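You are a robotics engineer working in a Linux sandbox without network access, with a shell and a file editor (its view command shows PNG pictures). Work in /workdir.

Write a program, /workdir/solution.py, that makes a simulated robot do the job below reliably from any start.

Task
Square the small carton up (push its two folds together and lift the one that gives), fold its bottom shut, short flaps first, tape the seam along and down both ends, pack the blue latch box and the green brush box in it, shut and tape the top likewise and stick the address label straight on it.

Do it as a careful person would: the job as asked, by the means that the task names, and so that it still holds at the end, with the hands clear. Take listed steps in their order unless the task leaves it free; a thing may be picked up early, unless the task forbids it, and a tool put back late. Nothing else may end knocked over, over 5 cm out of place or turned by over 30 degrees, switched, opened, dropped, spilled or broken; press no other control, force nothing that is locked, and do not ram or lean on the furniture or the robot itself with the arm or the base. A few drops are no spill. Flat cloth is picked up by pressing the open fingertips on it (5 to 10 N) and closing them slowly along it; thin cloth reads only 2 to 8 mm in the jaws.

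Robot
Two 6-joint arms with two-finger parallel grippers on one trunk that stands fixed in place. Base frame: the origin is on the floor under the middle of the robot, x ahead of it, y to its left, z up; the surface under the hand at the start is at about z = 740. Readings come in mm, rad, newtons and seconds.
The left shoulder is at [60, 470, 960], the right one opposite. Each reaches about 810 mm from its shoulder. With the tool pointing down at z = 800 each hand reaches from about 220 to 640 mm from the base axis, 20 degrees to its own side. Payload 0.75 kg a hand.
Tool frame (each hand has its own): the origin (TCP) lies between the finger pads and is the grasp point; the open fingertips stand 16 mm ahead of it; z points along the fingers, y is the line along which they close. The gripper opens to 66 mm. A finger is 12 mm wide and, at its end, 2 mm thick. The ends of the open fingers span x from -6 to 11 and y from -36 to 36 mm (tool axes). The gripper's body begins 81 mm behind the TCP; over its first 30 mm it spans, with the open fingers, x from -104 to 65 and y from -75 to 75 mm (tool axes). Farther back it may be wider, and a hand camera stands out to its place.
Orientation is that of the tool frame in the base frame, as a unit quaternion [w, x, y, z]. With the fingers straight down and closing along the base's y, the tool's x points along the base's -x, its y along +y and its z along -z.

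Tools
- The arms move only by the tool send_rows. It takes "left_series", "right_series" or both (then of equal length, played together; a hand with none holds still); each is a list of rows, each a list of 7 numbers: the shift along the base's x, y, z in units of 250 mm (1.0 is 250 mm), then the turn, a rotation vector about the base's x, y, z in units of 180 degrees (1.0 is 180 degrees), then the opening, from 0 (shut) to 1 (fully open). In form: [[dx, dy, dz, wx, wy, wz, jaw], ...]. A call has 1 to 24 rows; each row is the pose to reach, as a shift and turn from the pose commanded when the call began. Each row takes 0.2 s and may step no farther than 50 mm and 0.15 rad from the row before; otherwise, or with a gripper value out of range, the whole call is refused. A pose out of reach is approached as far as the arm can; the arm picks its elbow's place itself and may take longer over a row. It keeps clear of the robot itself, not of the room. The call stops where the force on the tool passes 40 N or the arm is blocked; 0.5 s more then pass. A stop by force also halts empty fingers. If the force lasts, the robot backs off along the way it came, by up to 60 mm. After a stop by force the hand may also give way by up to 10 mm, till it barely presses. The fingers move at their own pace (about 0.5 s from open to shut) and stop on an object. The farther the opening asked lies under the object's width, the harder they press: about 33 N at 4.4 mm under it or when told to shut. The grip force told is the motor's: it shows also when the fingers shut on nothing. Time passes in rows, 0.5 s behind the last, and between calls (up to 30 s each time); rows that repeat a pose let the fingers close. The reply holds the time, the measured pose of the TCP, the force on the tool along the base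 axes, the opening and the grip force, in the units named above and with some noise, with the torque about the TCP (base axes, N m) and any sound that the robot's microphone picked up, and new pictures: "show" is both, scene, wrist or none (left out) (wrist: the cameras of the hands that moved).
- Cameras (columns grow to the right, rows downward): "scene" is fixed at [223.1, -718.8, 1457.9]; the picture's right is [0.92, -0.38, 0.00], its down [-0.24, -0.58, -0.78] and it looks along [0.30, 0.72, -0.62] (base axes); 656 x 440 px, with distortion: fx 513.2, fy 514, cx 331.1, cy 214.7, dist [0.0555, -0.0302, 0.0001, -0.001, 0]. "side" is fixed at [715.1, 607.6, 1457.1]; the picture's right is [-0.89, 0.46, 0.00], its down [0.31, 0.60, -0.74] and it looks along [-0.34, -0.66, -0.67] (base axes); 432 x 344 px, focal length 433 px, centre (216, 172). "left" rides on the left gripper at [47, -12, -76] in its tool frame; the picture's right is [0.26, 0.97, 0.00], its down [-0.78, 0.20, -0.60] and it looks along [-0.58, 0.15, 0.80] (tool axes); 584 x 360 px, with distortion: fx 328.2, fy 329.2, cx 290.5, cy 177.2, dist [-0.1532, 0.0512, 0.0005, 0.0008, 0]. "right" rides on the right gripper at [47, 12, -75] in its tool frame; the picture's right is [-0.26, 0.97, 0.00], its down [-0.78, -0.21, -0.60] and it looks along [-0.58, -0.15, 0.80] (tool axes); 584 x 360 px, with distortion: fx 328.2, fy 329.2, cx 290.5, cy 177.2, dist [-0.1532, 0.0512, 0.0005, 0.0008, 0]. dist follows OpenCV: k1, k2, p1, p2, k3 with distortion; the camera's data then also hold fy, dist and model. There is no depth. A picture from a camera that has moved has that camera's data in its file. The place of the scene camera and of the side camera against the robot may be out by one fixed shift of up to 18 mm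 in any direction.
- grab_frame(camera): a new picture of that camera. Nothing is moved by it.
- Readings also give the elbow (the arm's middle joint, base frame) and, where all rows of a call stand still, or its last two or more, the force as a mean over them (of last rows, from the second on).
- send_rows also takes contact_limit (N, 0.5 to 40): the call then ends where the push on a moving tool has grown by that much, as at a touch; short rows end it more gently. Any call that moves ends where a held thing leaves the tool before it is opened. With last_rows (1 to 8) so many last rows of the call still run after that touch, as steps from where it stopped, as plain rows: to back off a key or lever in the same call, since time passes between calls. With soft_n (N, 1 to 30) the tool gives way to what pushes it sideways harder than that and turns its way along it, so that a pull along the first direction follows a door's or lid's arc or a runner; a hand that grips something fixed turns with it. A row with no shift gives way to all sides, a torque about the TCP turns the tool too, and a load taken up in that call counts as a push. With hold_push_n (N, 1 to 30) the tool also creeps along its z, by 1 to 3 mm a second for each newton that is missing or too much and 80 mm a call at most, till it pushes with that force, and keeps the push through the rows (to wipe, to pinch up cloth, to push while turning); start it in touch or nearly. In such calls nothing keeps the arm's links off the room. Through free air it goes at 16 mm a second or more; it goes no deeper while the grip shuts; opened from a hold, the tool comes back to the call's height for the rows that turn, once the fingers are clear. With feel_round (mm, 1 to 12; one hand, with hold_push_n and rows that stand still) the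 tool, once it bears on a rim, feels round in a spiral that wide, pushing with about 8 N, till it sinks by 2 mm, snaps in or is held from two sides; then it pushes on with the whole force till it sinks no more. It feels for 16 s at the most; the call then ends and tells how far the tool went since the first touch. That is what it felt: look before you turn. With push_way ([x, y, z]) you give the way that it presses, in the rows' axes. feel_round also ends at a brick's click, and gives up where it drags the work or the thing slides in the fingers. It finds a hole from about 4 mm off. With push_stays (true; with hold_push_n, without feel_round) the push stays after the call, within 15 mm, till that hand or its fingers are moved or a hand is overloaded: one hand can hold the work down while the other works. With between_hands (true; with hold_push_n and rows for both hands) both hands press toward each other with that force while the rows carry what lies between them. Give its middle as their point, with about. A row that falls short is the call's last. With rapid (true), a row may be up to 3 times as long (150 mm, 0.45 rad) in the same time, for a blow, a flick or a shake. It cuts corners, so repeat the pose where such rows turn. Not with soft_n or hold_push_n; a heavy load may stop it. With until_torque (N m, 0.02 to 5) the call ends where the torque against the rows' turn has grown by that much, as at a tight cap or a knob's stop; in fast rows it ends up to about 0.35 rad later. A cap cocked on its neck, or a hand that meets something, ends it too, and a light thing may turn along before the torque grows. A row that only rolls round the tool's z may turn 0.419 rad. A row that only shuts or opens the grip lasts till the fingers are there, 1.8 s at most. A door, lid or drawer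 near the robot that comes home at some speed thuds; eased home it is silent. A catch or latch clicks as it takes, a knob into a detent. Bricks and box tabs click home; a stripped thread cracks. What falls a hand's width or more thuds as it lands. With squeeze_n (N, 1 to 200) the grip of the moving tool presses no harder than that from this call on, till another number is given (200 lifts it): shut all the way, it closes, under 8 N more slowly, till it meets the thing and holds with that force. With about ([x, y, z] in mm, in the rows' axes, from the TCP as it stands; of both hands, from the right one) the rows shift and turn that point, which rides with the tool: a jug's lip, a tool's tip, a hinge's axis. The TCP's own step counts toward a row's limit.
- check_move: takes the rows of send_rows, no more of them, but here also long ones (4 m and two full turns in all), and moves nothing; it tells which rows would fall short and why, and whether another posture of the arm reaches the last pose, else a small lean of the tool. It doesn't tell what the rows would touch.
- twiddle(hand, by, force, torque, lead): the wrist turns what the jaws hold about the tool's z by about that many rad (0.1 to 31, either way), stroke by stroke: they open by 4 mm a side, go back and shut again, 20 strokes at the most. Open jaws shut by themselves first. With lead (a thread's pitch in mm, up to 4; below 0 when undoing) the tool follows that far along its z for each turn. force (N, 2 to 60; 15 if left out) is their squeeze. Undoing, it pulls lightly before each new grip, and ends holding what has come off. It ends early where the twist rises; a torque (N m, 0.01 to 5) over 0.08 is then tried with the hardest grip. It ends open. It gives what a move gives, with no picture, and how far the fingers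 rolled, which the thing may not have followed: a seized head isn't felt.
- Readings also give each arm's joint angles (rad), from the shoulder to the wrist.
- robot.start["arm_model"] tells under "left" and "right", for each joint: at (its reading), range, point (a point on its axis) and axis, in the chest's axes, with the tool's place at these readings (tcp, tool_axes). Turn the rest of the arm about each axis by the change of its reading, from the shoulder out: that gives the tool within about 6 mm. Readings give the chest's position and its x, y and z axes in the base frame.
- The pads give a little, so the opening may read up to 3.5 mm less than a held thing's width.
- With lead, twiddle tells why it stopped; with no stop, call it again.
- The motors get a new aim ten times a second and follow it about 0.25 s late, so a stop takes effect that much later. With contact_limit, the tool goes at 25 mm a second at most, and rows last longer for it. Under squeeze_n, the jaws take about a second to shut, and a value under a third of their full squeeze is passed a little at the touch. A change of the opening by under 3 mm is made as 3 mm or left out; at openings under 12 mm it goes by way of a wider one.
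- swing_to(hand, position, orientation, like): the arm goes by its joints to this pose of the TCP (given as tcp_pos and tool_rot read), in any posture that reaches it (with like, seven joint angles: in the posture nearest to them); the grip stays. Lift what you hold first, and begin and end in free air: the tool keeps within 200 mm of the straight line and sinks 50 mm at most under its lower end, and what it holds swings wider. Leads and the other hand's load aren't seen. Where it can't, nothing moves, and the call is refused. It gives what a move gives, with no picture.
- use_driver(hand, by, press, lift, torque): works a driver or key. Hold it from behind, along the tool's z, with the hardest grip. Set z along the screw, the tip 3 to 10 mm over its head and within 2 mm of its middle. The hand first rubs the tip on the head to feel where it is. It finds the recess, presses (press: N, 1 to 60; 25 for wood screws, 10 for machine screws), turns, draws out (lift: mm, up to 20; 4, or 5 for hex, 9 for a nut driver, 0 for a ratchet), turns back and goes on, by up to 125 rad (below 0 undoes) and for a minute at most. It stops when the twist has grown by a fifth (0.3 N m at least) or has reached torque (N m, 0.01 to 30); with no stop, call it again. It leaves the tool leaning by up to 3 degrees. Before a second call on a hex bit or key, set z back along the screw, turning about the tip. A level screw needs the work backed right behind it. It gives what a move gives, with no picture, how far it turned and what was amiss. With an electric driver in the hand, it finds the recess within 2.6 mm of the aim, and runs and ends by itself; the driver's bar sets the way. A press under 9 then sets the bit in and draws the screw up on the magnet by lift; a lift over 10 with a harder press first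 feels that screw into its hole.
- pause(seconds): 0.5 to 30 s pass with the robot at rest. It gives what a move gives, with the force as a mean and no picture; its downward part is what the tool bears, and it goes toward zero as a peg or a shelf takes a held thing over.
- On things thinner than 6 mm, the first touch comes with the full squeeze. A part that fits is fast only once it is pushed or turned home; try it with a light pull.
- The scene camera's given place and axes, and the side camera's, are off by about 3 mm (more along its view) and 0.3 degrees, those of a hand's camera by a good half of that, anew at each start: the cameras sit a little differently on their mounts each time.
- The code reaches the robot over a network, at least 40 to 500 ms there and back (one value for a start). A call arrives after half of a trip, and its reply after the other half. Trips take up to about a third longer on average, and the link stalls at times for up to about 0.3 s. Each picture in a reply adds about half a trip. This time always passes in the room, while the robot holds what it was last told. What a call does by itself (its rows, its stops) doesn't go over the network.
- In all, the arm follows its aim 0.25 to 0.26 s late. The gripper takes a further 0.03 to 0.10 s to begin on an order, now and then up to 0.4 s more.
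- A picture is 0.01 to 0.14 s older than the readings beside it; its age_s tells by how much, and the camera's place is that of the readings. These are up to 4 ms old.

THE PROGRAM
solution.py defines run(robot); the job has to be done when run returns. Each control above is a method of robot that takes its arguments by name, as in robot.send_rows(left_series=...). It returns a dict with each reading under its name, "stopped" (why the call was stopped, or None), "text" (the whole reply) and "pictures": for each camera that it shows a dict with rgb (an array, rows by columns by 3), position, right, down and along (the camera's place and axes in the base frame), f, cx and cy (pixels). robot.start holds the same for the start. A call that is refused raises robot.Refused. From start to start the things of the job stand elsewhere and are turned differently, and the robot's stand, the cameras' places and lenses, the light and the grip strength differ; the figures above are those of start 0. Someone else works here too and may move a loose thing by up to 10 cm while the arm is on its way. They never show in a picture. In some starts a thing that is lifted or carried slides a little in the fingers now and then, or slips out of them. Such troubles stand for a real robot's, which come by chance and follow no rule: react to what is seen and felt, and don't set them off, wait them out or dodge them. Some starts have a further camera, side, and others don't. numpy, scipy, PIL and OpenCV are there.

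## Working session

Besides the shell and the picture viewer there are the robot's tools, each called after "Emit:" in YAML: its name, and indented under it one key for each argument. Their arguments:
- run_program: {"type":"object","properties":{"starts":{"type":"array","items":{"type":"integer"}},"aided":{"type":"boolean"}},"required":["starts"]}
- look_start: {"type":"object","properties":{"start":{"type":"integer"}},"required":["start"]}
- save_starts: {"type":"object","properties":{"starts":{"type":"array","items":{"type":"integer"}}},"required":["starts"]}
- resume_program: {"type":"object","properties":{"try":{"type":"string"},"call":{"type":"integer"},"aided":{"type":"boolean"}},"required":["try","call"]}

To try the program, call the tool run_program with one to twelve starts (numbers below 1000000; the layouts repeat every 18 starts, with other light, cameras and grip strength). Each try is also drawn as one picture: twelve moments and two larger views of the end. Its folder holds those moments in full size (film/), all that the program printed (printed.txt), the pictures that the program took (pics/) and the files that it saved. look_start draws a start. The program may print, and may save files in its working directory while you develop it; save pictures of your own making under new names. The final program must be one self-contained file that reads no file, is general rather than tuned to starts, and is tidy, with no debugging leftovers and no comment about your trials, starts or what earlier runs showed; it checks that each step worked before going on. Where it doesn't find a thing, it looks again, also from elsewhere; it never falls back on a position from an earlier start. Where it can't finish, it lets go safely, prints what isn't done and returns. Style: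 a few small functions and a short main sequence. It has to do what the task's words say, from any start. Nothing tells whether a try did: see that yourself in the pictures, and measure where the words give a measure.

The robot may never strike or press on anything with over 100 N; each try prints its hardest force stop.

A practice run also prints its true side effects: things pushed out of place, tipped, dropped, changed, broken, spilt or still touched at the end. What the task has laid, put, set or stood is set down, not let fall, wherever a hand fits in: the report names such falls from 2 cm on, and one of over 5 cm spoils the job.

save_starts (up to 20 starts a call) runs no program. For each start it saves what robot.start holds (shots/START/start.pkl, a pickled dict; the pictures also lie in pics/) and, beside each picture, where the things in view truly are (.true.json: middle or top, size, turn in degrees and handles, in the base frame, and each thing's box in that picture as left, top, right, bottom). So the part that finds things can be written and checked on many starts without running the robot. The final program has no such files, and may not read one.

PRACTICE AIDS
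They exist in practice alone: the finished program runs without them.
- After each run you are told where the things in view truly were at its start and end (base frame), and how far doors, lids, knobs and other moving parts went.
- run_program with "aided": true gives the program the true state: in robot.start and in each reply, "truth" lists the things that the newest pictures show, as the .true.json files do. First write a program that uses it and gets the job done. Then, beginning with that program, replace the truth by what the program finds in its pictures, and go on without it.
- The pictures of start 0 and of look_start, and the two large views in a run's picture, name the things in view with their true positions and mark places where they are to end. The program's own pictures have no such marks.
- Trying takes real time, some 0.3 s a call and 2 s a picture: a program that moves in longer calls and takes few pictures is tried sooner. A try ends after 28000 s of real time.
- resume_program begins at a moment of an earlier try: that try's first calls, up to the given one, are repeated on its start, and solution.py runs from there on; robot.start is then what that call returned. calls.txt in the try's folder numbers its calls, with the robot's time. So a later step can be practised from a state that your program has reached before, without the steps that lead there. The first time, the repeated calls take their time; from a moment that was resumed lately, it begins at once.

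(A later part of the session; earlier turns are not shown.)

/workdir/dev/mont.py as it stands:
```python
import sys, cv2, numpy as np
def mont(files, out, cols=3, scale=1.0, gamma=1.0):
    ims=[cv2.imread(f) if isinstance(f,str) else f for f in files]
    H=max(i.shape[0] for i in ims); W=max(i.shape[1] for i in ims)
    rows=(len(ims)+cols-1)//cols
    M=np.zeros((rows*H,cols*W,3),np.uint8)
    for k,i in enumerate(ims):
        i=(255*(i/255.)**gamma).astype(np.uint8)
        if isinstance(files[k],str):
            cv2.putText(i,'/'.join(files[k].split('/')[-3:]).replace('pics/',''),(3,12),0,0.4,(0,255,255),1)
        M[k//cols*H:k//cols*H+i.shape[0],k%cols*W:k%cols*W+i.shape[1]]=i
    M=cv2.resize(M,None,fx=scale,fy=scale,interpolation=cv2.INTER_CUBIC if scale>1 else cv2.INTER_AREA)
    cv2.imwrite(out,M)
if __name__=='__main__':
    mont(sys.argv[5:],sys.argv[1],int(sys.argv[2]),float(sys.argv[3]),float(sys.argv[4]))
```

View /workdir/tmp/a.png

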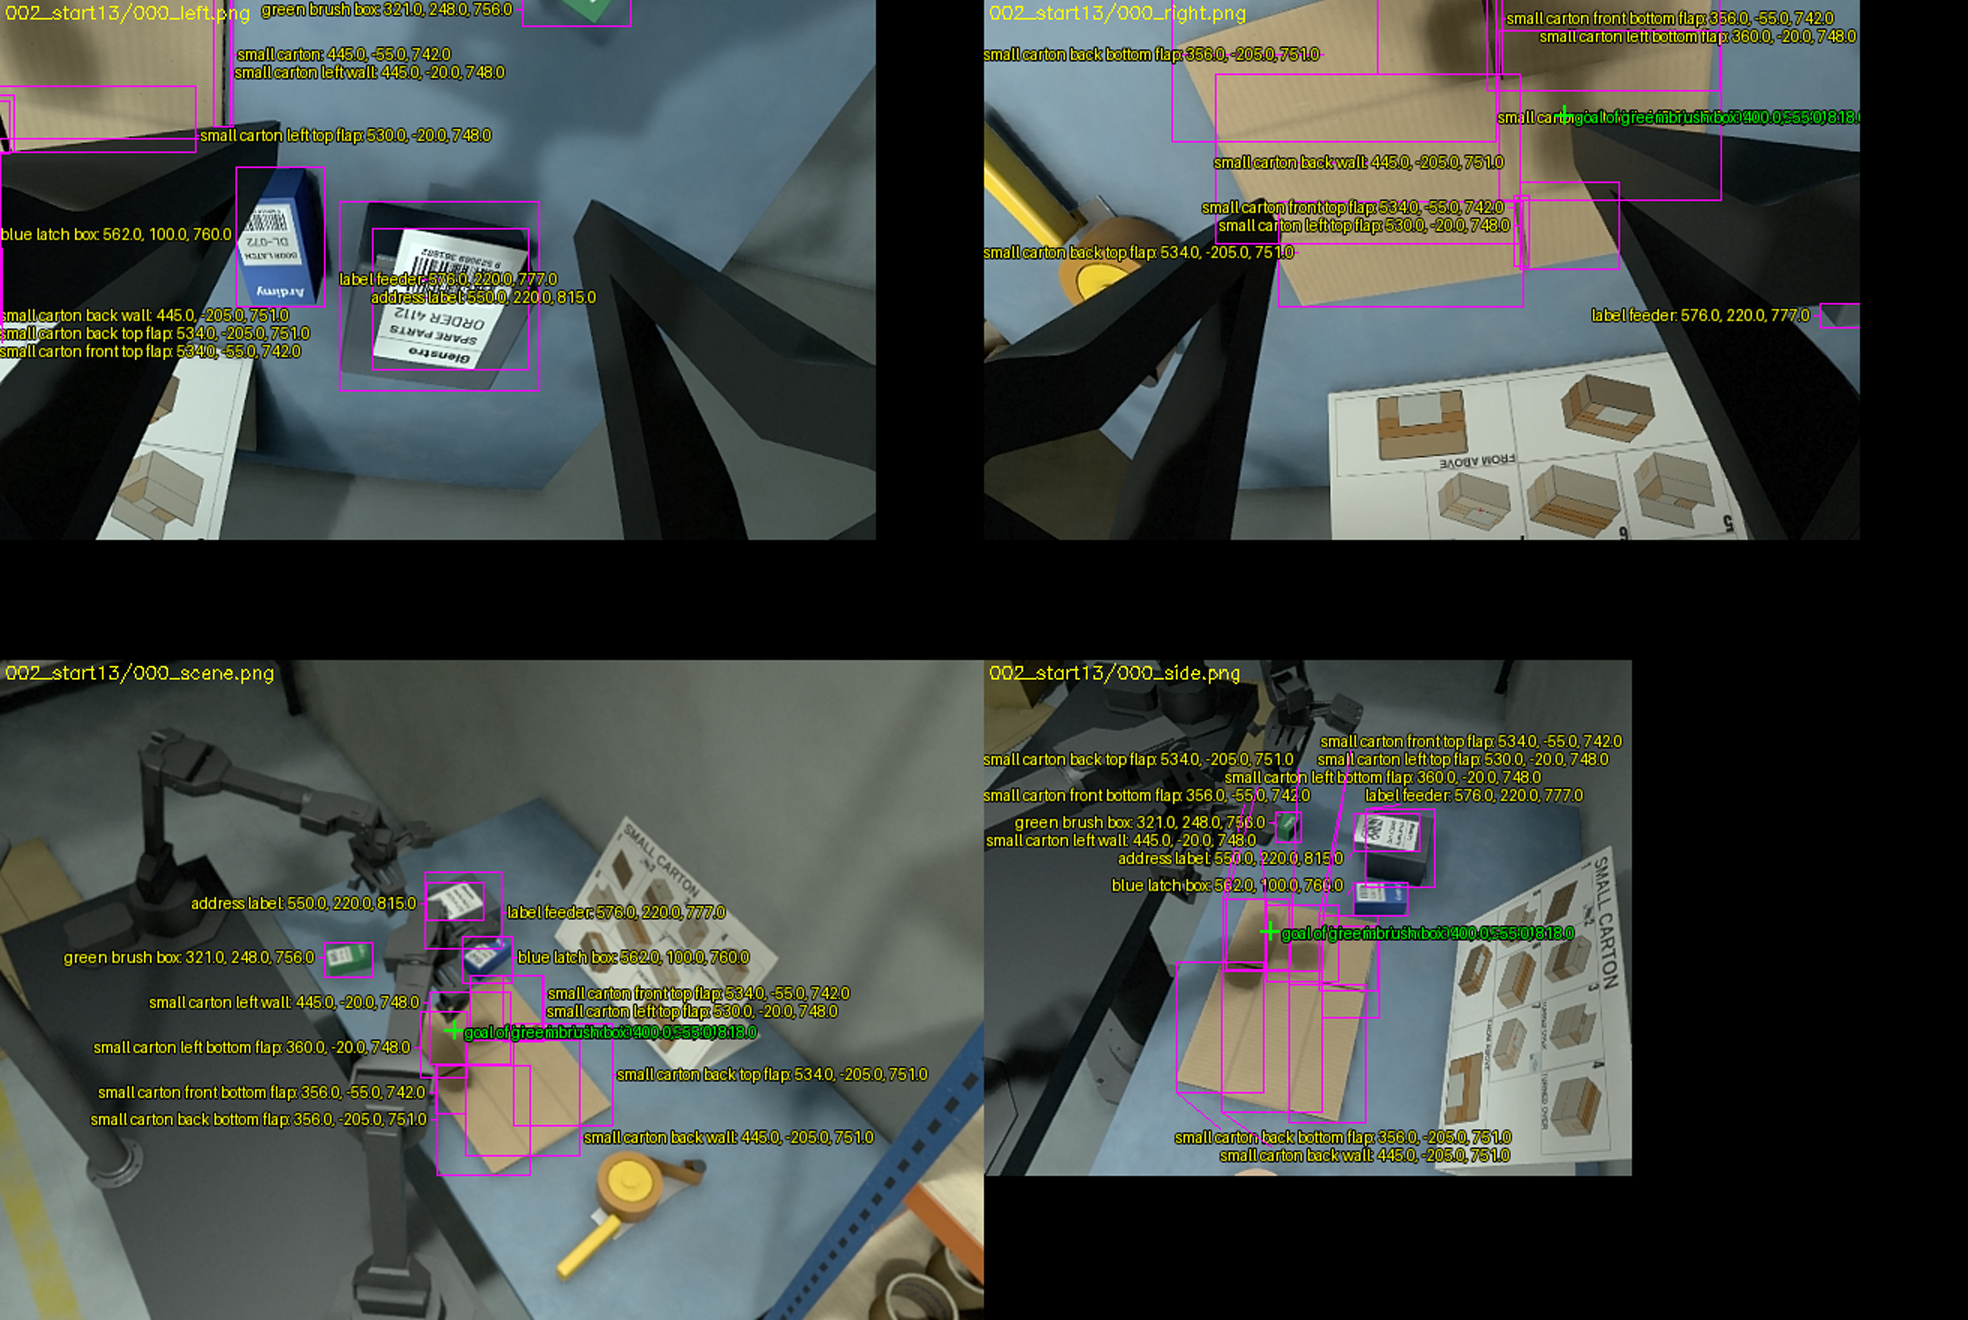

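View /workdir/tmp/b.png

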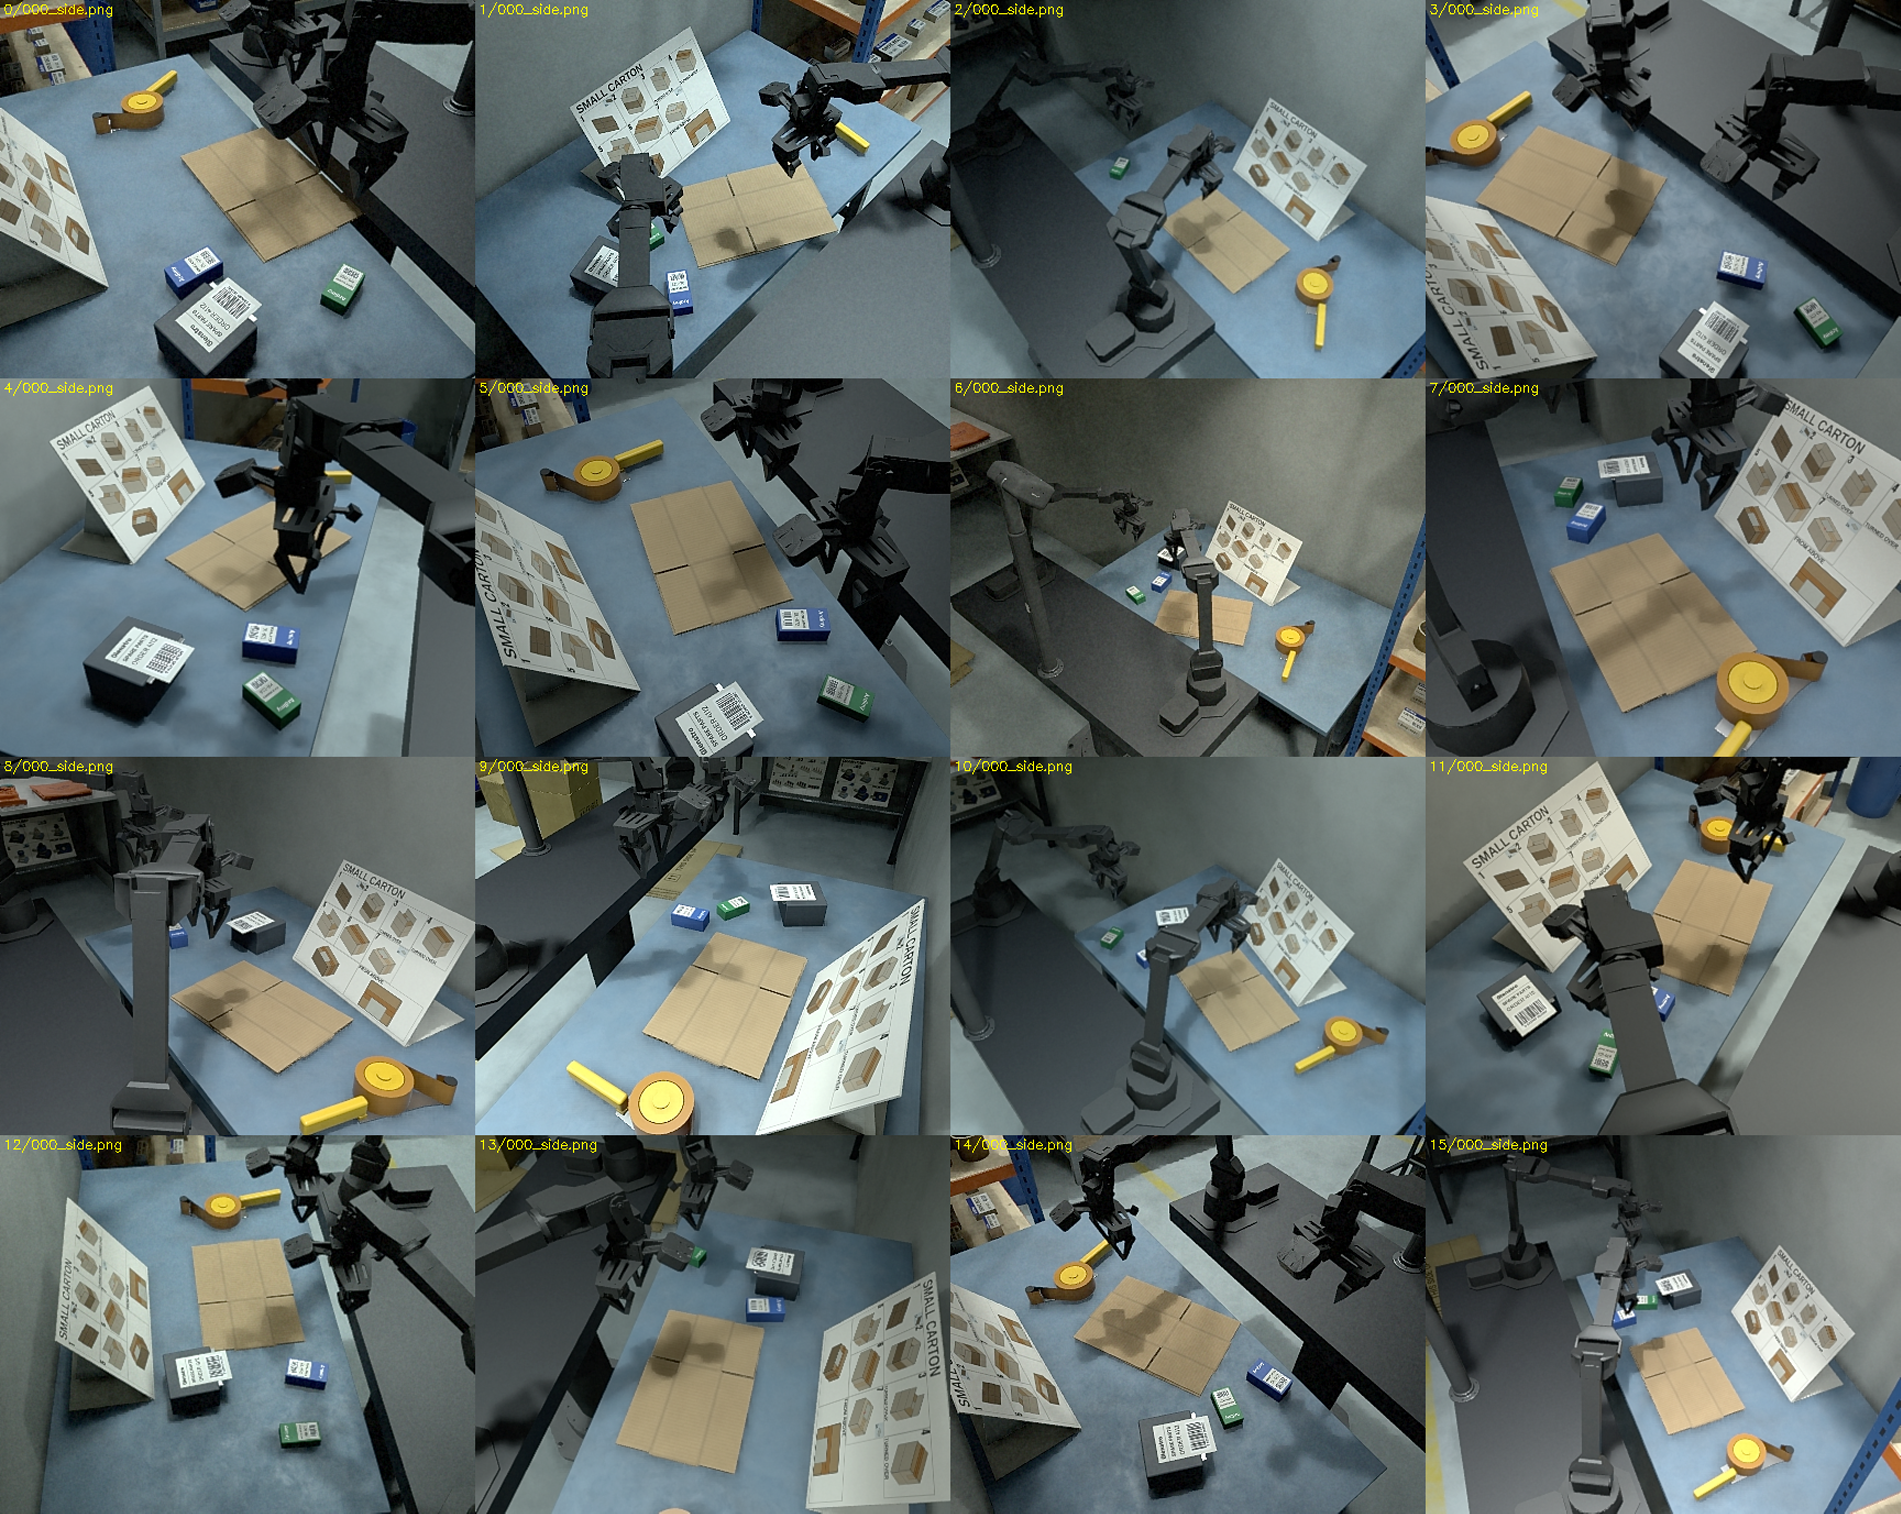

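```bash
cd /workdir; cat > dev/lib0.py <<'E'
import json, math, time
import numpy as np, cv2
from scipy.spatial.transform import Rotation as Rot, Slerp
np.set_printoptions(precision=1, suppress=True, linewidth=200)
A = lambda *v: np.array(v, float)
X, Y, Z = np.eye(3)
def unit(v):
    v = np.asarray(v, float); return v / np.linalg.norm(v)
def rot(axis, deg):
    return Rot.from_rotvec(unit(axis) * math.radians(deg)).as_matrix()
def rotvec(R): return Rot.from_matrix(R).as_rotvec()
def quat(q): return Rot.from_quat([q[1], q[2], q[3], q[0]]).as_matrix()
def frame(z, y=None, x=None):
    z = unit(z)
    if y is not None:
        y = unit(np.asarray(y, float) - z * np.dot(y, z)); x = np.cross(y, z)
    else:
        x = unit(np.asarray(x, float) - z * np.dot(x, z)); y = np.cross(z, x)
    return np.column_stack([x, y, z])
DOWN = frame(-Z, y=Y)
class Bot:
    def __init__(s, robot):
        s.r = robot; s.last = robot.start
        s.p = {}; s.R = {}; s.jaw = {}
        for h in ('left', 'right'):
            s.sync(h); s.jaw[h] = min(1., s.last[h + '_finger_gap'] / 66)
    def pos(s, h): return np.array(s.last[h + '_tcp_pos'], float)
    def ori(s, h): return quat(s.last[h + '_tool_rot'])
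    def force(s, h): return np.array(s.last[h + '_contact_force'], float)
    def sync(s, h): s.p[h] = s.pos(h); s.R[h] = s.ori(h)
    def path(s, paths, **kw):
        """paths: hand -> list of (p,R,jaw), one per row"""
        n = len(next(iter(paths.values())))
        for i in range(0, n, 24):
            a = {}
            for h, P in paths.items():
                a[h + '_series'] = [[*((p - s.p[h]) / 250), *(rotvec(R @ s.R[h].T) / math.pi), j] for p, R, j in P[i:i + 24]]
                a[h + '_series'] = [[float(v) for v in r] for r in a[h + '_series']]
            k = dict(kw)
            if i + 24 < n: k.pop('show', None)
            s.last = s.r.send_rows(**a, **k)
            for h, P in paths.items():
                s.p[h], s.R[h], s.jaw[h] = P[min(i + 24, n) - 1]
            if s.last['stopped']:
                print('STOPPED', s.last['stopped'])
                for h in paths: s.sync(h)
                return False
        return True
    def move(s, left=None, right=None, step=30, turn=0.12, hold=0, **kw):
        T = {h: t for h, t in (('left', left), ('right', right)) if t is not None}
        n = 1; G = {}
        for h, t in T.items():
            t = tuple(t) + (None,) * (3 - len(t))
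            p = s.p[h] if t[0] is None else np.array(t[0], float)
            R = s.R[h] if t[1] is None else t[1]
            j = s.jaw[h] if t[2] is None else t[2]
            w = rotvec(R @ s.R[h].T)
            G[h] = (p, w, j)
            n = max(n, math.ceil(np.linalg.norm(p - s.p[h]) / step), math.ceil(np.linalg.norm(w) / turn))
        P = {h: [(s.p[h] + (p - s.p[h]) * min(1, k / n), Rot.from_rotvec(w * min(1, k / n)).as_matrix() @ s.R[h], j) for k in range(1, n + 1 + hold)] for h, (p, w, j) in G.items()}
        return s.path(P, **kw)
    def say(s, tag=''):
        for h in ('left', 'right'):
            print(tag, 't=%.1f' % s.last['time_s'], h, 'pos', s.pos(h), 'err', s.pos(h) - s.p[h], 'rerr', np.degrees(rotvec(s.ori(h) @ s.R[h].T)), 'F', s.force(h), 'gap', s.last[h + '_finger_gap'], 'q', np.round(s.last[h + '_joint angles'], 2).tolist())
    def truth(s, cam='scene'):
        r = s.r.grab_frame(camera=cam)
        t = r.get('truth'); 
        if isinstance(t, dict): t = t.get('things', t)
        return {x['name']: x for x in t}
CAM = {'right': (A(47, 12, -75), np.column_stack([unit([-.2588, .9659, 0]), unit([-.776, -.208, -.596]), unit([-.576, -.154, .803])])),
       'left': (A(47, -12, -76), np.column_stack([unit([.2588, .9659, 0]), unit([-.776, .208, -.596]), unit([-.576, .154, .803])]))}
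def view(h, target, way, dist, down):
    """tool pose such that camera looks along way at target from dist, picture down toward down"""
    Rc = frame(way, y=down)
    R = Rot.from_matrix(Rc @ CAM[h][1].T).as_matrix()
    return np.array(target, float) - unit(way) * dist - R @ CAM[h][0], R
E
cat > dev/e1.py <<'E'
def run(robot):
    b = Bot(robot)
    print(robot.start.keys())
    T = b.truth()
    print(T.get('yellow tape gun'))
    r = robot.grab_frame(camera='side'); print(r.keys()); print(r['text']); print(r['truth'])
    b.move(right=([420,-500,950], DOWN, 0), left=([420,250,950],DOWN,0), show='both'); b.say('a')
    print(b.last['text']); print(b.last['truth'])
    g = A(560,-520,769)
    for t in b.last['truth']:
        if 'gun' in t['name']: g = A(*t['centre'])
    for d, R in [(A(-120,0,130),DOWN),(A(-40,0,100),DOWN),(A(20,20,80),DOWN),(A(-60,0,70),DOWN),(A(0,80,90),rot(Z,-90)@DOWN),(A(60,80,70),rot(Z,-90)@DOWN),(A(0,-80,90),rot(Z,90)@DOWN),(A(60,-80,70),rot(Z,90)@DOWN)]:
        b.move(right=(None,R)); b.move(right=(g+d,R),show='wrist'); b.say('g')
    b.move(right=([450,-300,950], DOWN, 0))
    b.move(right=([560,-100,930], rot(Y,-60)@DOWN, 0),show='wrist'); b.say('leaf')
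    b.move(right=([560,-100,930], rot(Y,-85)@DOWN, 0),show='wrist'); b.say('leaf')
    b.move(left=([470,220,880], DOWN, 0),show='wrist'); b.say('lab')
    b.move(left=([400,220,830], rot(Y,-70)@DOWN, 0),show='wrist'); b.say('lab')
E
cat dev/lib0.py dev/e1.py > solution.py
```

```text
(no output)
```

Emit:
run_program:
  starts: [13]
  aided: true

```text
start 13: the program ran to its end; ended at 52 s after 25 calls; force stops 0; side effects: none; picture: runs/003_start13/film.png
truly, at the start (base frame, mm): small carton middle [445.0, -55.0, 742.0], turned -90.0 degrees; blue latch box middle [562.0, 100.0, 760.0], turned -76.0 degrees; small carton inside top [400.0, -55.0, 818.0], turned -90.0 degrees; green brush box middle [321.0, 248.0, 756.0], turned -106.0 degrees; address label middle [550.0, 220.0, 815.0], turned -90.0 degrees; label feeder middle [576.0, 220.0, 777.0], turned -90.0 degrees; small carton back bottom flap middle [356.0, -205.0, 751.0], turned to 0.0 degrees (shut 90.0, open 0.0); small carton front bottom flap middle [356.0, -55.0, 742.0], turned to 0.0 degrees (shut 90.0, open 0.0); small carton left bottom flap middle [360.0, -20.0, 748.0], turned to 0.0 degrees (shut 90.0, open 0.0); small carton left wall middle [445.0, -20.0, 748.0], turned to 2.0 degrees (shut 90.0, open 0.0); small carton back wall middle [445.0, -205.0, 751.0], turned to 178.0 degrees (shut 90.0, open 0.0); small carton left top flap middle [530.0, -20.0, 748.0], turned to 0.0 degrees (shut 90.0, open 0.0); small carton back top flap middle [534.0, -205.0, 751.0], turned to 0.0 degrees (shut 90.0, open 0.0); small carton front top flap middle [534.0, -55.0, 742.0], turned to 0.0 degrees (shut 90.0, open 0.0)
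truly, at the end (base frame, mm): blue latch box middle [562.0, 100.0, 760.0], turned -76.0 degrees; small carton inside top [400.0, -55.0, 818.0], turned -90.0 degrees; green brush box middle [321.0, 248.0, 756.0], turned -106.0 degrees; address label middle [550.0, 220.0, 815.0], turned -90.0 degrees; label feeder middle [576.0, 220.0, 777.0], turned -90.0 degrees; small carton front top flap middle [534.0, -55.0, 742.0], turned to 0.0 degrees (shut 90.0, open 0.0); small carton left top flap middle [530.0, -20.0, 748.0], turned to 0.0 degrees (shut 90.0, open 0.0); small carton back top flap middle [534.0, -205.0, 751.0], turned to 0.0 degrees (shut 90.0, open 0.0); small carton left wall middle [445.0, -20.0, 748.0], turned to 2.0 degrees (shut 90.0, open 0.0); small carton left bottom flap middle [360.0, -20.0, 748.0], turned to 0.0 degrees (shut 90.0, open 0.0); small carton back wall middle [445.0, -205.0, 751.0], turned to 178.0 degrees (shut 90.0, open 0.0); carton leaflet middle [814.0, -130.0, 873.0], turned -90.0 degrees; small carton front bottom flap middle [356.0, -55.0, 742.0], turned to 0.0 degrees (shut 90.0, open 0.0); small carton back bottom flap middle [356.0, -205.0, 751.0], turned to 0.0 degrees (shut 90.0, open 0.0); yellow tape gun middle [459.0, -476.0, 769.0], turned 10.0 degrees
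truly, parts that move: small carton back bottom flap turns from 90 (shut) to 0 (open) degrees: 0 at the start, 0 to 0 on the way, 0 at the end; small carton front bottom flap turns from 90 (shut) to 0 (open) degrees: 0 at the start, 0 to 0 on the way, 0 at the end; small carton left bottom flap turns from 90 (shut) to 0 (open) degrees: 0 at the start, 0 to 0 on the way, 0 at the end; small carton left wall turns from 90 (shut) to 0 (open) degrees: 2 at the start, 2 to 2 on the way, 2 at the end; small carton back wall turns from 90 (shut) to 0 (open) degrees: 178 at the start, 178 to 178 on the way, 178 at the end; small carton left top flap turns from 90 (shut) to 0 (open) degrees: 0 at the start, 0 to 0 on the way, 0 at the end; small carton back top flap turns from 90 (shut) to 0 (open) degrees: 0 at the start, 0 to 0 on the way, 0 at the end; small carton front top flap turns from 90 (shut) to 0 (open) degrees: 0 at the start, 0 to 0 on the way, 0 at the end
-1.2] gap 0.0 q [-0.02, 0.22, 0.0, 2.11, 0.02, 0.85, -0.04]
g t=22.2 left pos [419.2 250.  944.8] err [-0.8  0.  -5.2] rerr [0.5 0.8 0.3] F [ 2.7 -2.  -0.3] gap 0.0 q [0.55, 0.27, 0.0, 1.6, 0.0, 1.29, 0.55]
g t=22.2 right pos [ 454.3 -398.1  863.5] err [-4.7 -2.1  4.5] rerr [-0.7 -0.4 -0. ] F [-7.1 -1.5 -0.1] gap 0.0 q [0.19, 0.31, 0.0, 1.84, -0.02, 0.99, 1.77]
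g t=25.1 left pos [419.1 250.2 945.3] err [-0.9  0.2 -4.7] rerr [0.5 0.8 0.3] F [ 2.7 -2.3 -1.1] gap 0.0 q [0.55, 0.27, 0.0, 1.6, 0.0, 1.29, 0.55]
g t=25.1 right pos [ 513.9 -395.4  843.5] err [-5.1  0.6  4.5] rerr [-0.8 -0.3 -0. ] F [-8.8 -1.4  1. ] gap 0.0 q [0.17, 0.51, 0.0, 1.58, -0.02, 1.05, 1.75]
g t=34.8 left pos [419.  250.  946.3] err [-1.   0.  -3.7] rerr [0.2 0.6 0.3] F [ 1.9 -1.5 -0.9] gap 0.0 q [0.55, 0.27, 0.0, 1.6, 0.0, 1.29, 0.55]
g t=34.8 right pos [ 456.7 -553.   852. ] err [-2.3  3.  -7. ] rerr [ 1.6  3.1 -0.1] F [ 7.6 -2.6 -2. ] gap 0.0 q [-0.21, 0.38, 0.0, 1.77, 0.02, 1.05, -1.79]
g t=37.6 left pos [419.  250.2 946.2] err [-1.   0.2 -3.8] rerr [0.2 0.6 0.3] F [ 1.9 -1.8 -0.5] gap 0.0 q [0.55, 0.27, 0.0, 1.6, 0.0, 1.29, 0.55]
g t=37.6 right pos [ 513.7 -556.6  843.9] err [-5.3 -0.6  4.9] rerr [ 1.3  1.6 -0.2] F [-8.2  0.5  0.5] gap 0.0 q [-0.2, 0.54, 0.0, 1.53, 0.02, 1.1, -1.77]
leaf t=44.2 left pos [419.2 250.2 947. ] err [-0.8  0.2 -3. ] rerr [0.2 0.5 0.3] F [ 2.5 -1.5 -0.3] gap 0.0 q [0.55, 0.26, 0.0, 1.6, 0.0, 1.29, 0.55]
leaf t=44.2 right pos [ 556.7 -104.   928.8] err [-3.3 -4.  -1.2] rerr [0.  0.5 0.7] F [-6.4 -6.5  1.1] gap 0.0 q [0.84, 0.62, 0.0, 1.44, -1.3, 0.72, 1.72]
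leaf t=46.1 left pos [419.2 250.2 947.2] err [-0.8  0.2 -2.8] rerr [0.2 0.5 0.3] F [ 0.9 -1.  -0.2] gap 0.0 q [0.55, 0.26, 0.0, 1.6, 0.0, 1.29, 0.55]
leaf t=46.1 right pos [ 561.2 -100.9  934.5] err [ 1.2 -0.9  4.5] rerr [0.  0.2 0.6] F [1.6 2.4 3. ] gap 0.0 q [0.88, 0.73, 0.0, 1.53, -1.99, 0.99, 2.36]
lab t=48.0 left pos [464.1 221.4 883. ] err [-5.9  1.4  3. ] rerr [0.  0.2 0.2] F [-7.5  4.5 -0.2] gap 0.0 q [0.55, 0.5, 0.0, 1.45, 0.0, 1.19, 0.55]
lab t=48.0 right pos [ 560.8 -100.6  934.2] err [ 0.8 -0.6  4.2] rerr [-0.1 -0.2  0.8] F [1.3 0.8 1.9] gap 0.0 q [0.88, 0.73, 0.0, 1.54, -2.0, 0.99, 2.37]
lab t=51.5 left pos [401.9 219.6 837.9] err [ 1.9 -0.4  7.9] rerr [-0.4 -0.3 -0.4] F [ 1.6 -2.   2.4] gap 0.0 q [1.02, 0.52, 0.0, 2.31, -2.01, 1.08, 2.85]
lab t=51.5 right pos [ 560.4 -101.   933.1] err [ 0.4 -1.   3.1] rerr [-0.2 -0.2  0.9] F [1.  0.5 2.9] gap 0.0 q [0.88, 0.73, 0.0, 1.54, -2.0, 0.99, 2.37]
```

```bash
cd /workdir; ls runs/003_start13 runs/003_start13/pics | grep -v json; head -c 2500 runs/003_start13/printed.txt | tail -c 1500; cat runs/003_start13/calls.txt | head -5
```

```text
runs/003_start13:
calls.txt
film
film.png
pics
printed.txt
solution.py

runs/003_start13/pics:
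000_left.png
000_right.png
000_scene.png
000_side.png
001_scene.png
002_side.png
003_left.png
003_right.png
003_scene.png
005_right.png
007_right.png
010_right.png
012_right.png
015_right.png
018_right.png
022_right.png
025_right.png
028_right.png
029_right.png
030_left.png
032_left.png
_top_z': [740.0, 772.0]}, {'name': 'address label', 'centre': [550.0, 220.0, 815.0], 'size': [76.0, 114.0, 0.0], 'yaw': -90.0, 'tilt': 0, 'foot_top_z': [814.0, 816.0]}, {'name': 'label feeder', 'centre': [576.0, 220.0, 777.0], 'size': [120.0, 118.0, 75.0], 'yaw': -90.0, 'tilt': 0, 'foot_top_z': [740.0, 815.0]}, {'name': 'small carton back bottom flap', 'centre': [356.0, -205.0, 751.0], 'handles': [[326.0, -241.0, 751.0]], 'moves': 'turns', 'axis': [0.0, -1.0, 0.0], 'pivot': [394.0, -205.0, 751.0], 'now': 0.0, 'shut_open': [90.0, 0.0]}, {'name': 'small carton front bottom flap', 'centre': [356.0, -55.0, 742.0], 'handles': [[326.0, -19.0, 742.0]], 'moves': 'turns', 'axis': [0.0, 1.0, 0.0], 'pivot': [394.0, -55.0, 742.0], 'now': 0.0, 'shut_open': [90.0, 0.0]}, {'name': 'small carton left bottom flap', 'centre': [360.0, -20.0, 748.0], 'handles': [[330.0, -44.0, 749.0]], 'moves': 'turns', 'axis': [0.0, -1.0, 0.03], 'pivot': [398.0, -20.0, 748.0], 'now': 0.0, 'shut_open': [90.0, 0.0]}, {'name': 'small carton left wall', 'centre': [445.0, -20.0, 748.0], 'moves': 'turns', 'axis': [-1.0, 0.0, 0.0], 'pivot': [445.0, -95.0, 749.0], 'now': 2.0, 'shut_open': [90.0, 0.0]}, {'name': 'small carton back wall', 'centre': [445.0, -205.0, 751.0], 'moves': 'turns', 'axis': [-1.0, 0.0, 0.0], 'pivot': [445.0, -315.0, 749.0], 'now': 178.0, 'shut_open': [90.0, 0.0]}, {'name': 'small carton left top flap', 'centre': [530.0, -20.0, 748.0], 'handles': [[560.0, -20.0, 748.0]], 'moves': 'turns', 'axis': [1 0.2 s grab_frame
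2 0.8 s grab_frame
3 4.7 s send_rows
4 6.3 s send_rows
5 8.1 s send_rows
```

```bash
cd /workdir; python3 dev/mont.py tmp/a.png 3 1.1 0.7 runs/003_start13/pics/0{03,05,07,10,12,15,18,22,25}_right.png;  python3 dev/mont.py tmp/b.png 2 1.6 0.8 runs/003_start13/pics/0{28_right,29_right,30_left,32_left}.png; grep -o "{'name': 'yellow[^}]*}" runs/003_start13/printed.txt | head -2
```

```text
{'name': 'yellow tape gun', 'centre': [459.0, -476.0, 769.0], 'size': [307.0, 125.0, 58.0], 'yaw': 10.0, 'tilt': 0, 'foot_top_z': [740.0, 798.0], 'handles': [[370.0, -509.0, 769.0]]}
```

View /workdir/tmp/a.png

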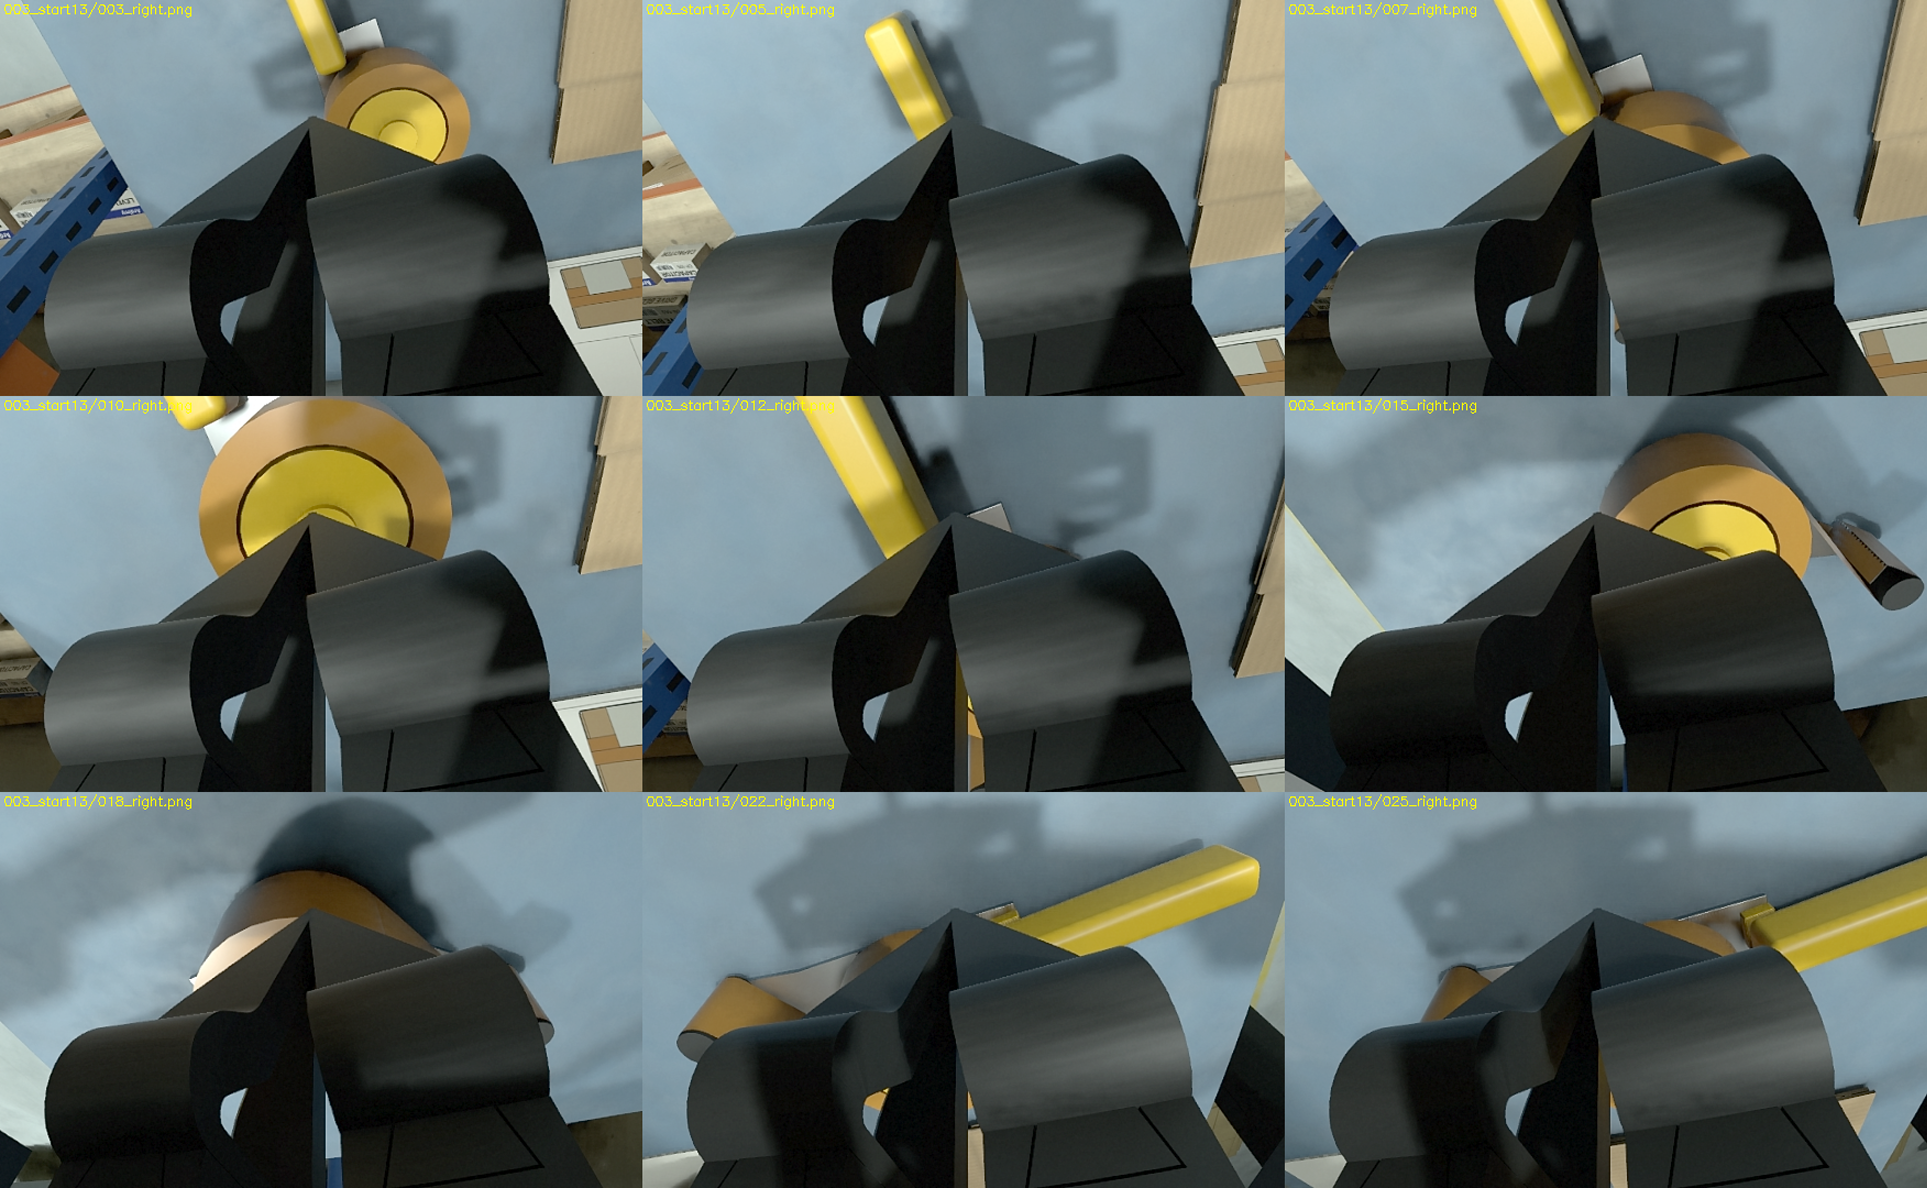

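View /workdir/tmp/b.png

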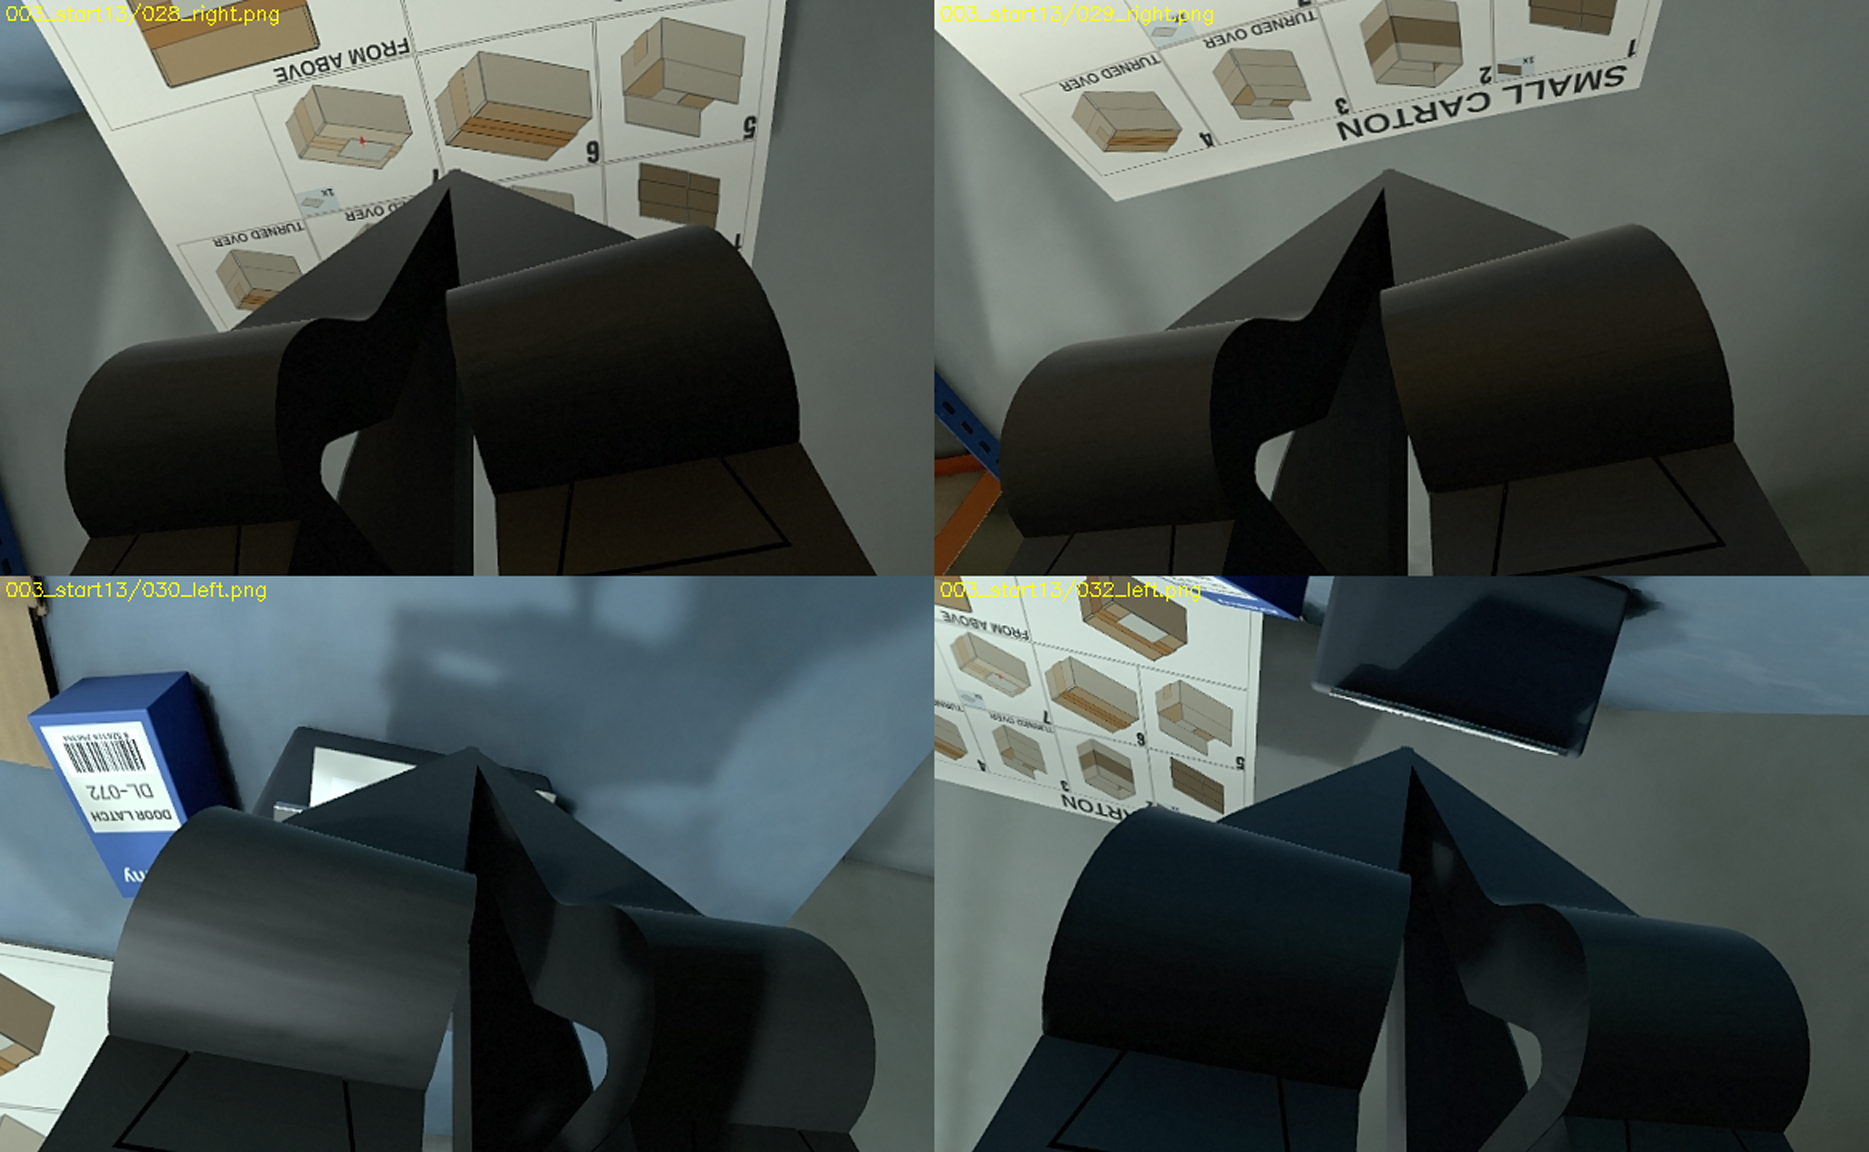

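```bash
cd /workdir; cat > dev/e1.py <<'E'
def run(robot):
    b = Bot(robot)
    b.move(right=([420,-500,980], DOWN, 1), left=([420,250,950],DOWN,1), show='wrist')
    def v(h,target,way,dist,down):
        p,R=view(h,target,way,dist,down)
        b.move(**{h:(p,R,1)},hold=2,show='wrist')
    v('right',A(480,-476,769),-Z,330,X)
    v('right',A(580,-490,790),-Z,170,X)
    v('right',A(380,-490,790),-Z,190,X)
    v('right',A(580,-490,770),unit([0.2,-.6,-.7]),170,Z)
    v('right',A(580,-490,770),unit([0.0,-.7,-.5]),170,Z)
    b.move(right=([500,-500,900], DOWN, 1))
    v('right',A(580,-490,770),unit([0.0,.7,-.6]),170,Z)
    b.move(right=([500,-500,900], DOWN, 1))
    b.move(right=([450,-300,950], DOWN, 1))
    v('right',A(770,-130,890),unit([.8,0,-.45]),290,Z)
    v('right',A(770,-200,920),unit([.8,0,-.45]),190,Z)
    v('right',A(770,-60,880),unit([.8,0,-.45]),190,Z)
    v('right',A(730,-130,800),unit([.7,0,-.6]),190,Z)
    v('left',A(530,220,815),unit([.1,0,-1]),190,Z)
    v('left',A(510,220,810),unit([.7,-.3,-.4]),160,Z)
    b.move(right=([450,-300,950], DOWN, 1))
    v('right',A(445,-315,745),unit([0,.8,-.55]),170,Z)
    b.move(left=([420,250,950],DOWN,1))
    v('left',A(445,55,745),unit([0,-.8,-.55]),170,Z)
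E
cat dev/lib0.py dev/e1.py > solution.py
```

```text
(no output)
```

Emit:
run_program:
  starts: [13]
  aided: true

```text
start 13: the program ran to its end; ended at 61 s after 20 calls; force stops 0; side effects: none; picture: runs/004_start13/film.png
truly, at the start (base frame, mm): small carton middle [445.0, -55.0, 742.0], turned -90.0 degrees; blue latch box middle [562.0, 100.0, 760.0], turned -76.0 degrees; small carton inside top [400.0, -55.0, 818.0], turned -90.0 degrees; green brush box middle [321.0, 248.0, 756.0], turned -106.0 degrees; address label middle [550.0, 220.0, 815.0], turned -90.0 degrees; label feeder middle [576.0, 220.0, 777.0], turned -90.0 degrees; small carton back bottom flap middle [356.0, -205.0, 751.0], turned to 0.0 degrees (shut 90.0, open 0.0); small carton front bottom flap middle [356.0, -55.0, 742.0], turned to 0.0 degrees (shut 90.0, open 0.0); small carton left bottom flap middle [360.0, -20.0, 748.0], turned to 0.0 degrees (shut 90.0, open 0.0); small carton left wall middle [445.0, -20.0, 748.0], turned to 2.0 degrees (shut 90.0, open 0.0); small carton back wall middle [445.0, -205.0, 751.0], turned to 178.0 degrees (shut 90.0, open 0.0); small carton left top flap middle [530.0, -20.0, 748.0], turned to 0.0 degrees (shut 90.0, open 0.0); small carton back top flap middle [534.0, -205.0, 751.0], turned to 0.0 degrees (shut 90.0, open 0.0); small carton front top flap middle [534.0, -55.0, 742.0], turned to 0.0 degrees (shut 90.0, open 0.0)
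truly, at the end (base frame, mm): small carton middle [445.0, -55.0, 742.0], turned -90.0 degrees; blue latch box middle [562.0, 100.0, 760.0], turned -76.0 degrees; small carton inside top [400.0, -55.0, 818.0], turned -90.0 degrees; green brush box middle [321.0, 248.0, 756.0], turned -106.0 degrees; address label middle [550.0, 220.0, 815.0], turned -90.0 degrees; yellow tape gun middle [459.0, -476.0, 769.0], turned 10.0 degrees; small carton left wall middle [445.0, -20.0, 748.0], turned to 2.0 degrees (shut 90.0, open 0.0); small carton left bottom flap middle [360.0, -20.0, 748.0], turned to 0.0 degrees (shut 90.0, open 0.0); label feeder middle [576.0, 220.0, 777.0], turned -90.0 degrees; small carton left top flap middle [530.0, -20.0, 748.0], turned to 0.0 degrees (shut 90.0, open 0.0); small carton front bottom flap middle [356.0, -55.0, 742.0], turned to 0.0 degrees (shut 90.0, open 0.0); small carton front top flap middle [534.0, -55.0, 742.0], turned to 0.0 degrees (shut 90.0, open 0.0); small carton right bottom flap middle [360.0, -240.0, 744.0], turned to -0.0 degrees (shut 90.0, open 0.0); small carton right wall middle [445.0, -240.0, 744.0], turned to 2.0 degrees (shut 90.0, open 0.0); small carton back bottom flap middle [356.0, -205.0, 751.0], turned to 0.0 degrees (shut 90.0, open 0.0); small carton right top flap middle [530.0, -240.0, 744.0], turned to -0.0 degrees (shut 90.0, open 0.0)
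truly, parts that move: small carton back bottom flap turns from 90 (shut) to 0 (open) degrees: 0 at the start, 0 to 0 on the way, 0 at the end; small carton front bottom flap turns from 90 (shut) to 0 (open) degrees: 0 at the start, 0 to 0 on the way, 0 at the end; small carton left bottom flap turns from 90 (shut) to 0 (open) degrees: 0 at the start, 0 to 0 on the way, 0 at the end; small carton left wall turns from 90 (shut) to 0 (open) degrees: 2 at the start, 2 to 2 on the way, 2 at the end; small carton back wall turns from 90 (shut) to 0 (open) degrees: 178 at the start, 178 to 178 on the way, 178 at the end; small carton left top flap turns from 90 (shut) to 0 (open) degrees: 0 at the start, 0 to 0 on the way, 0 at the end; small carton back top flap turns from 90 (shut) to 0 (open) degrees: 0 at the start, 0 to 0 on the way, 0 at the end; small carton front top flap turns from 90 (shut) to 0 (open) degrees: 0 at the start, 0 to 0 on the way, 0 at the end
```

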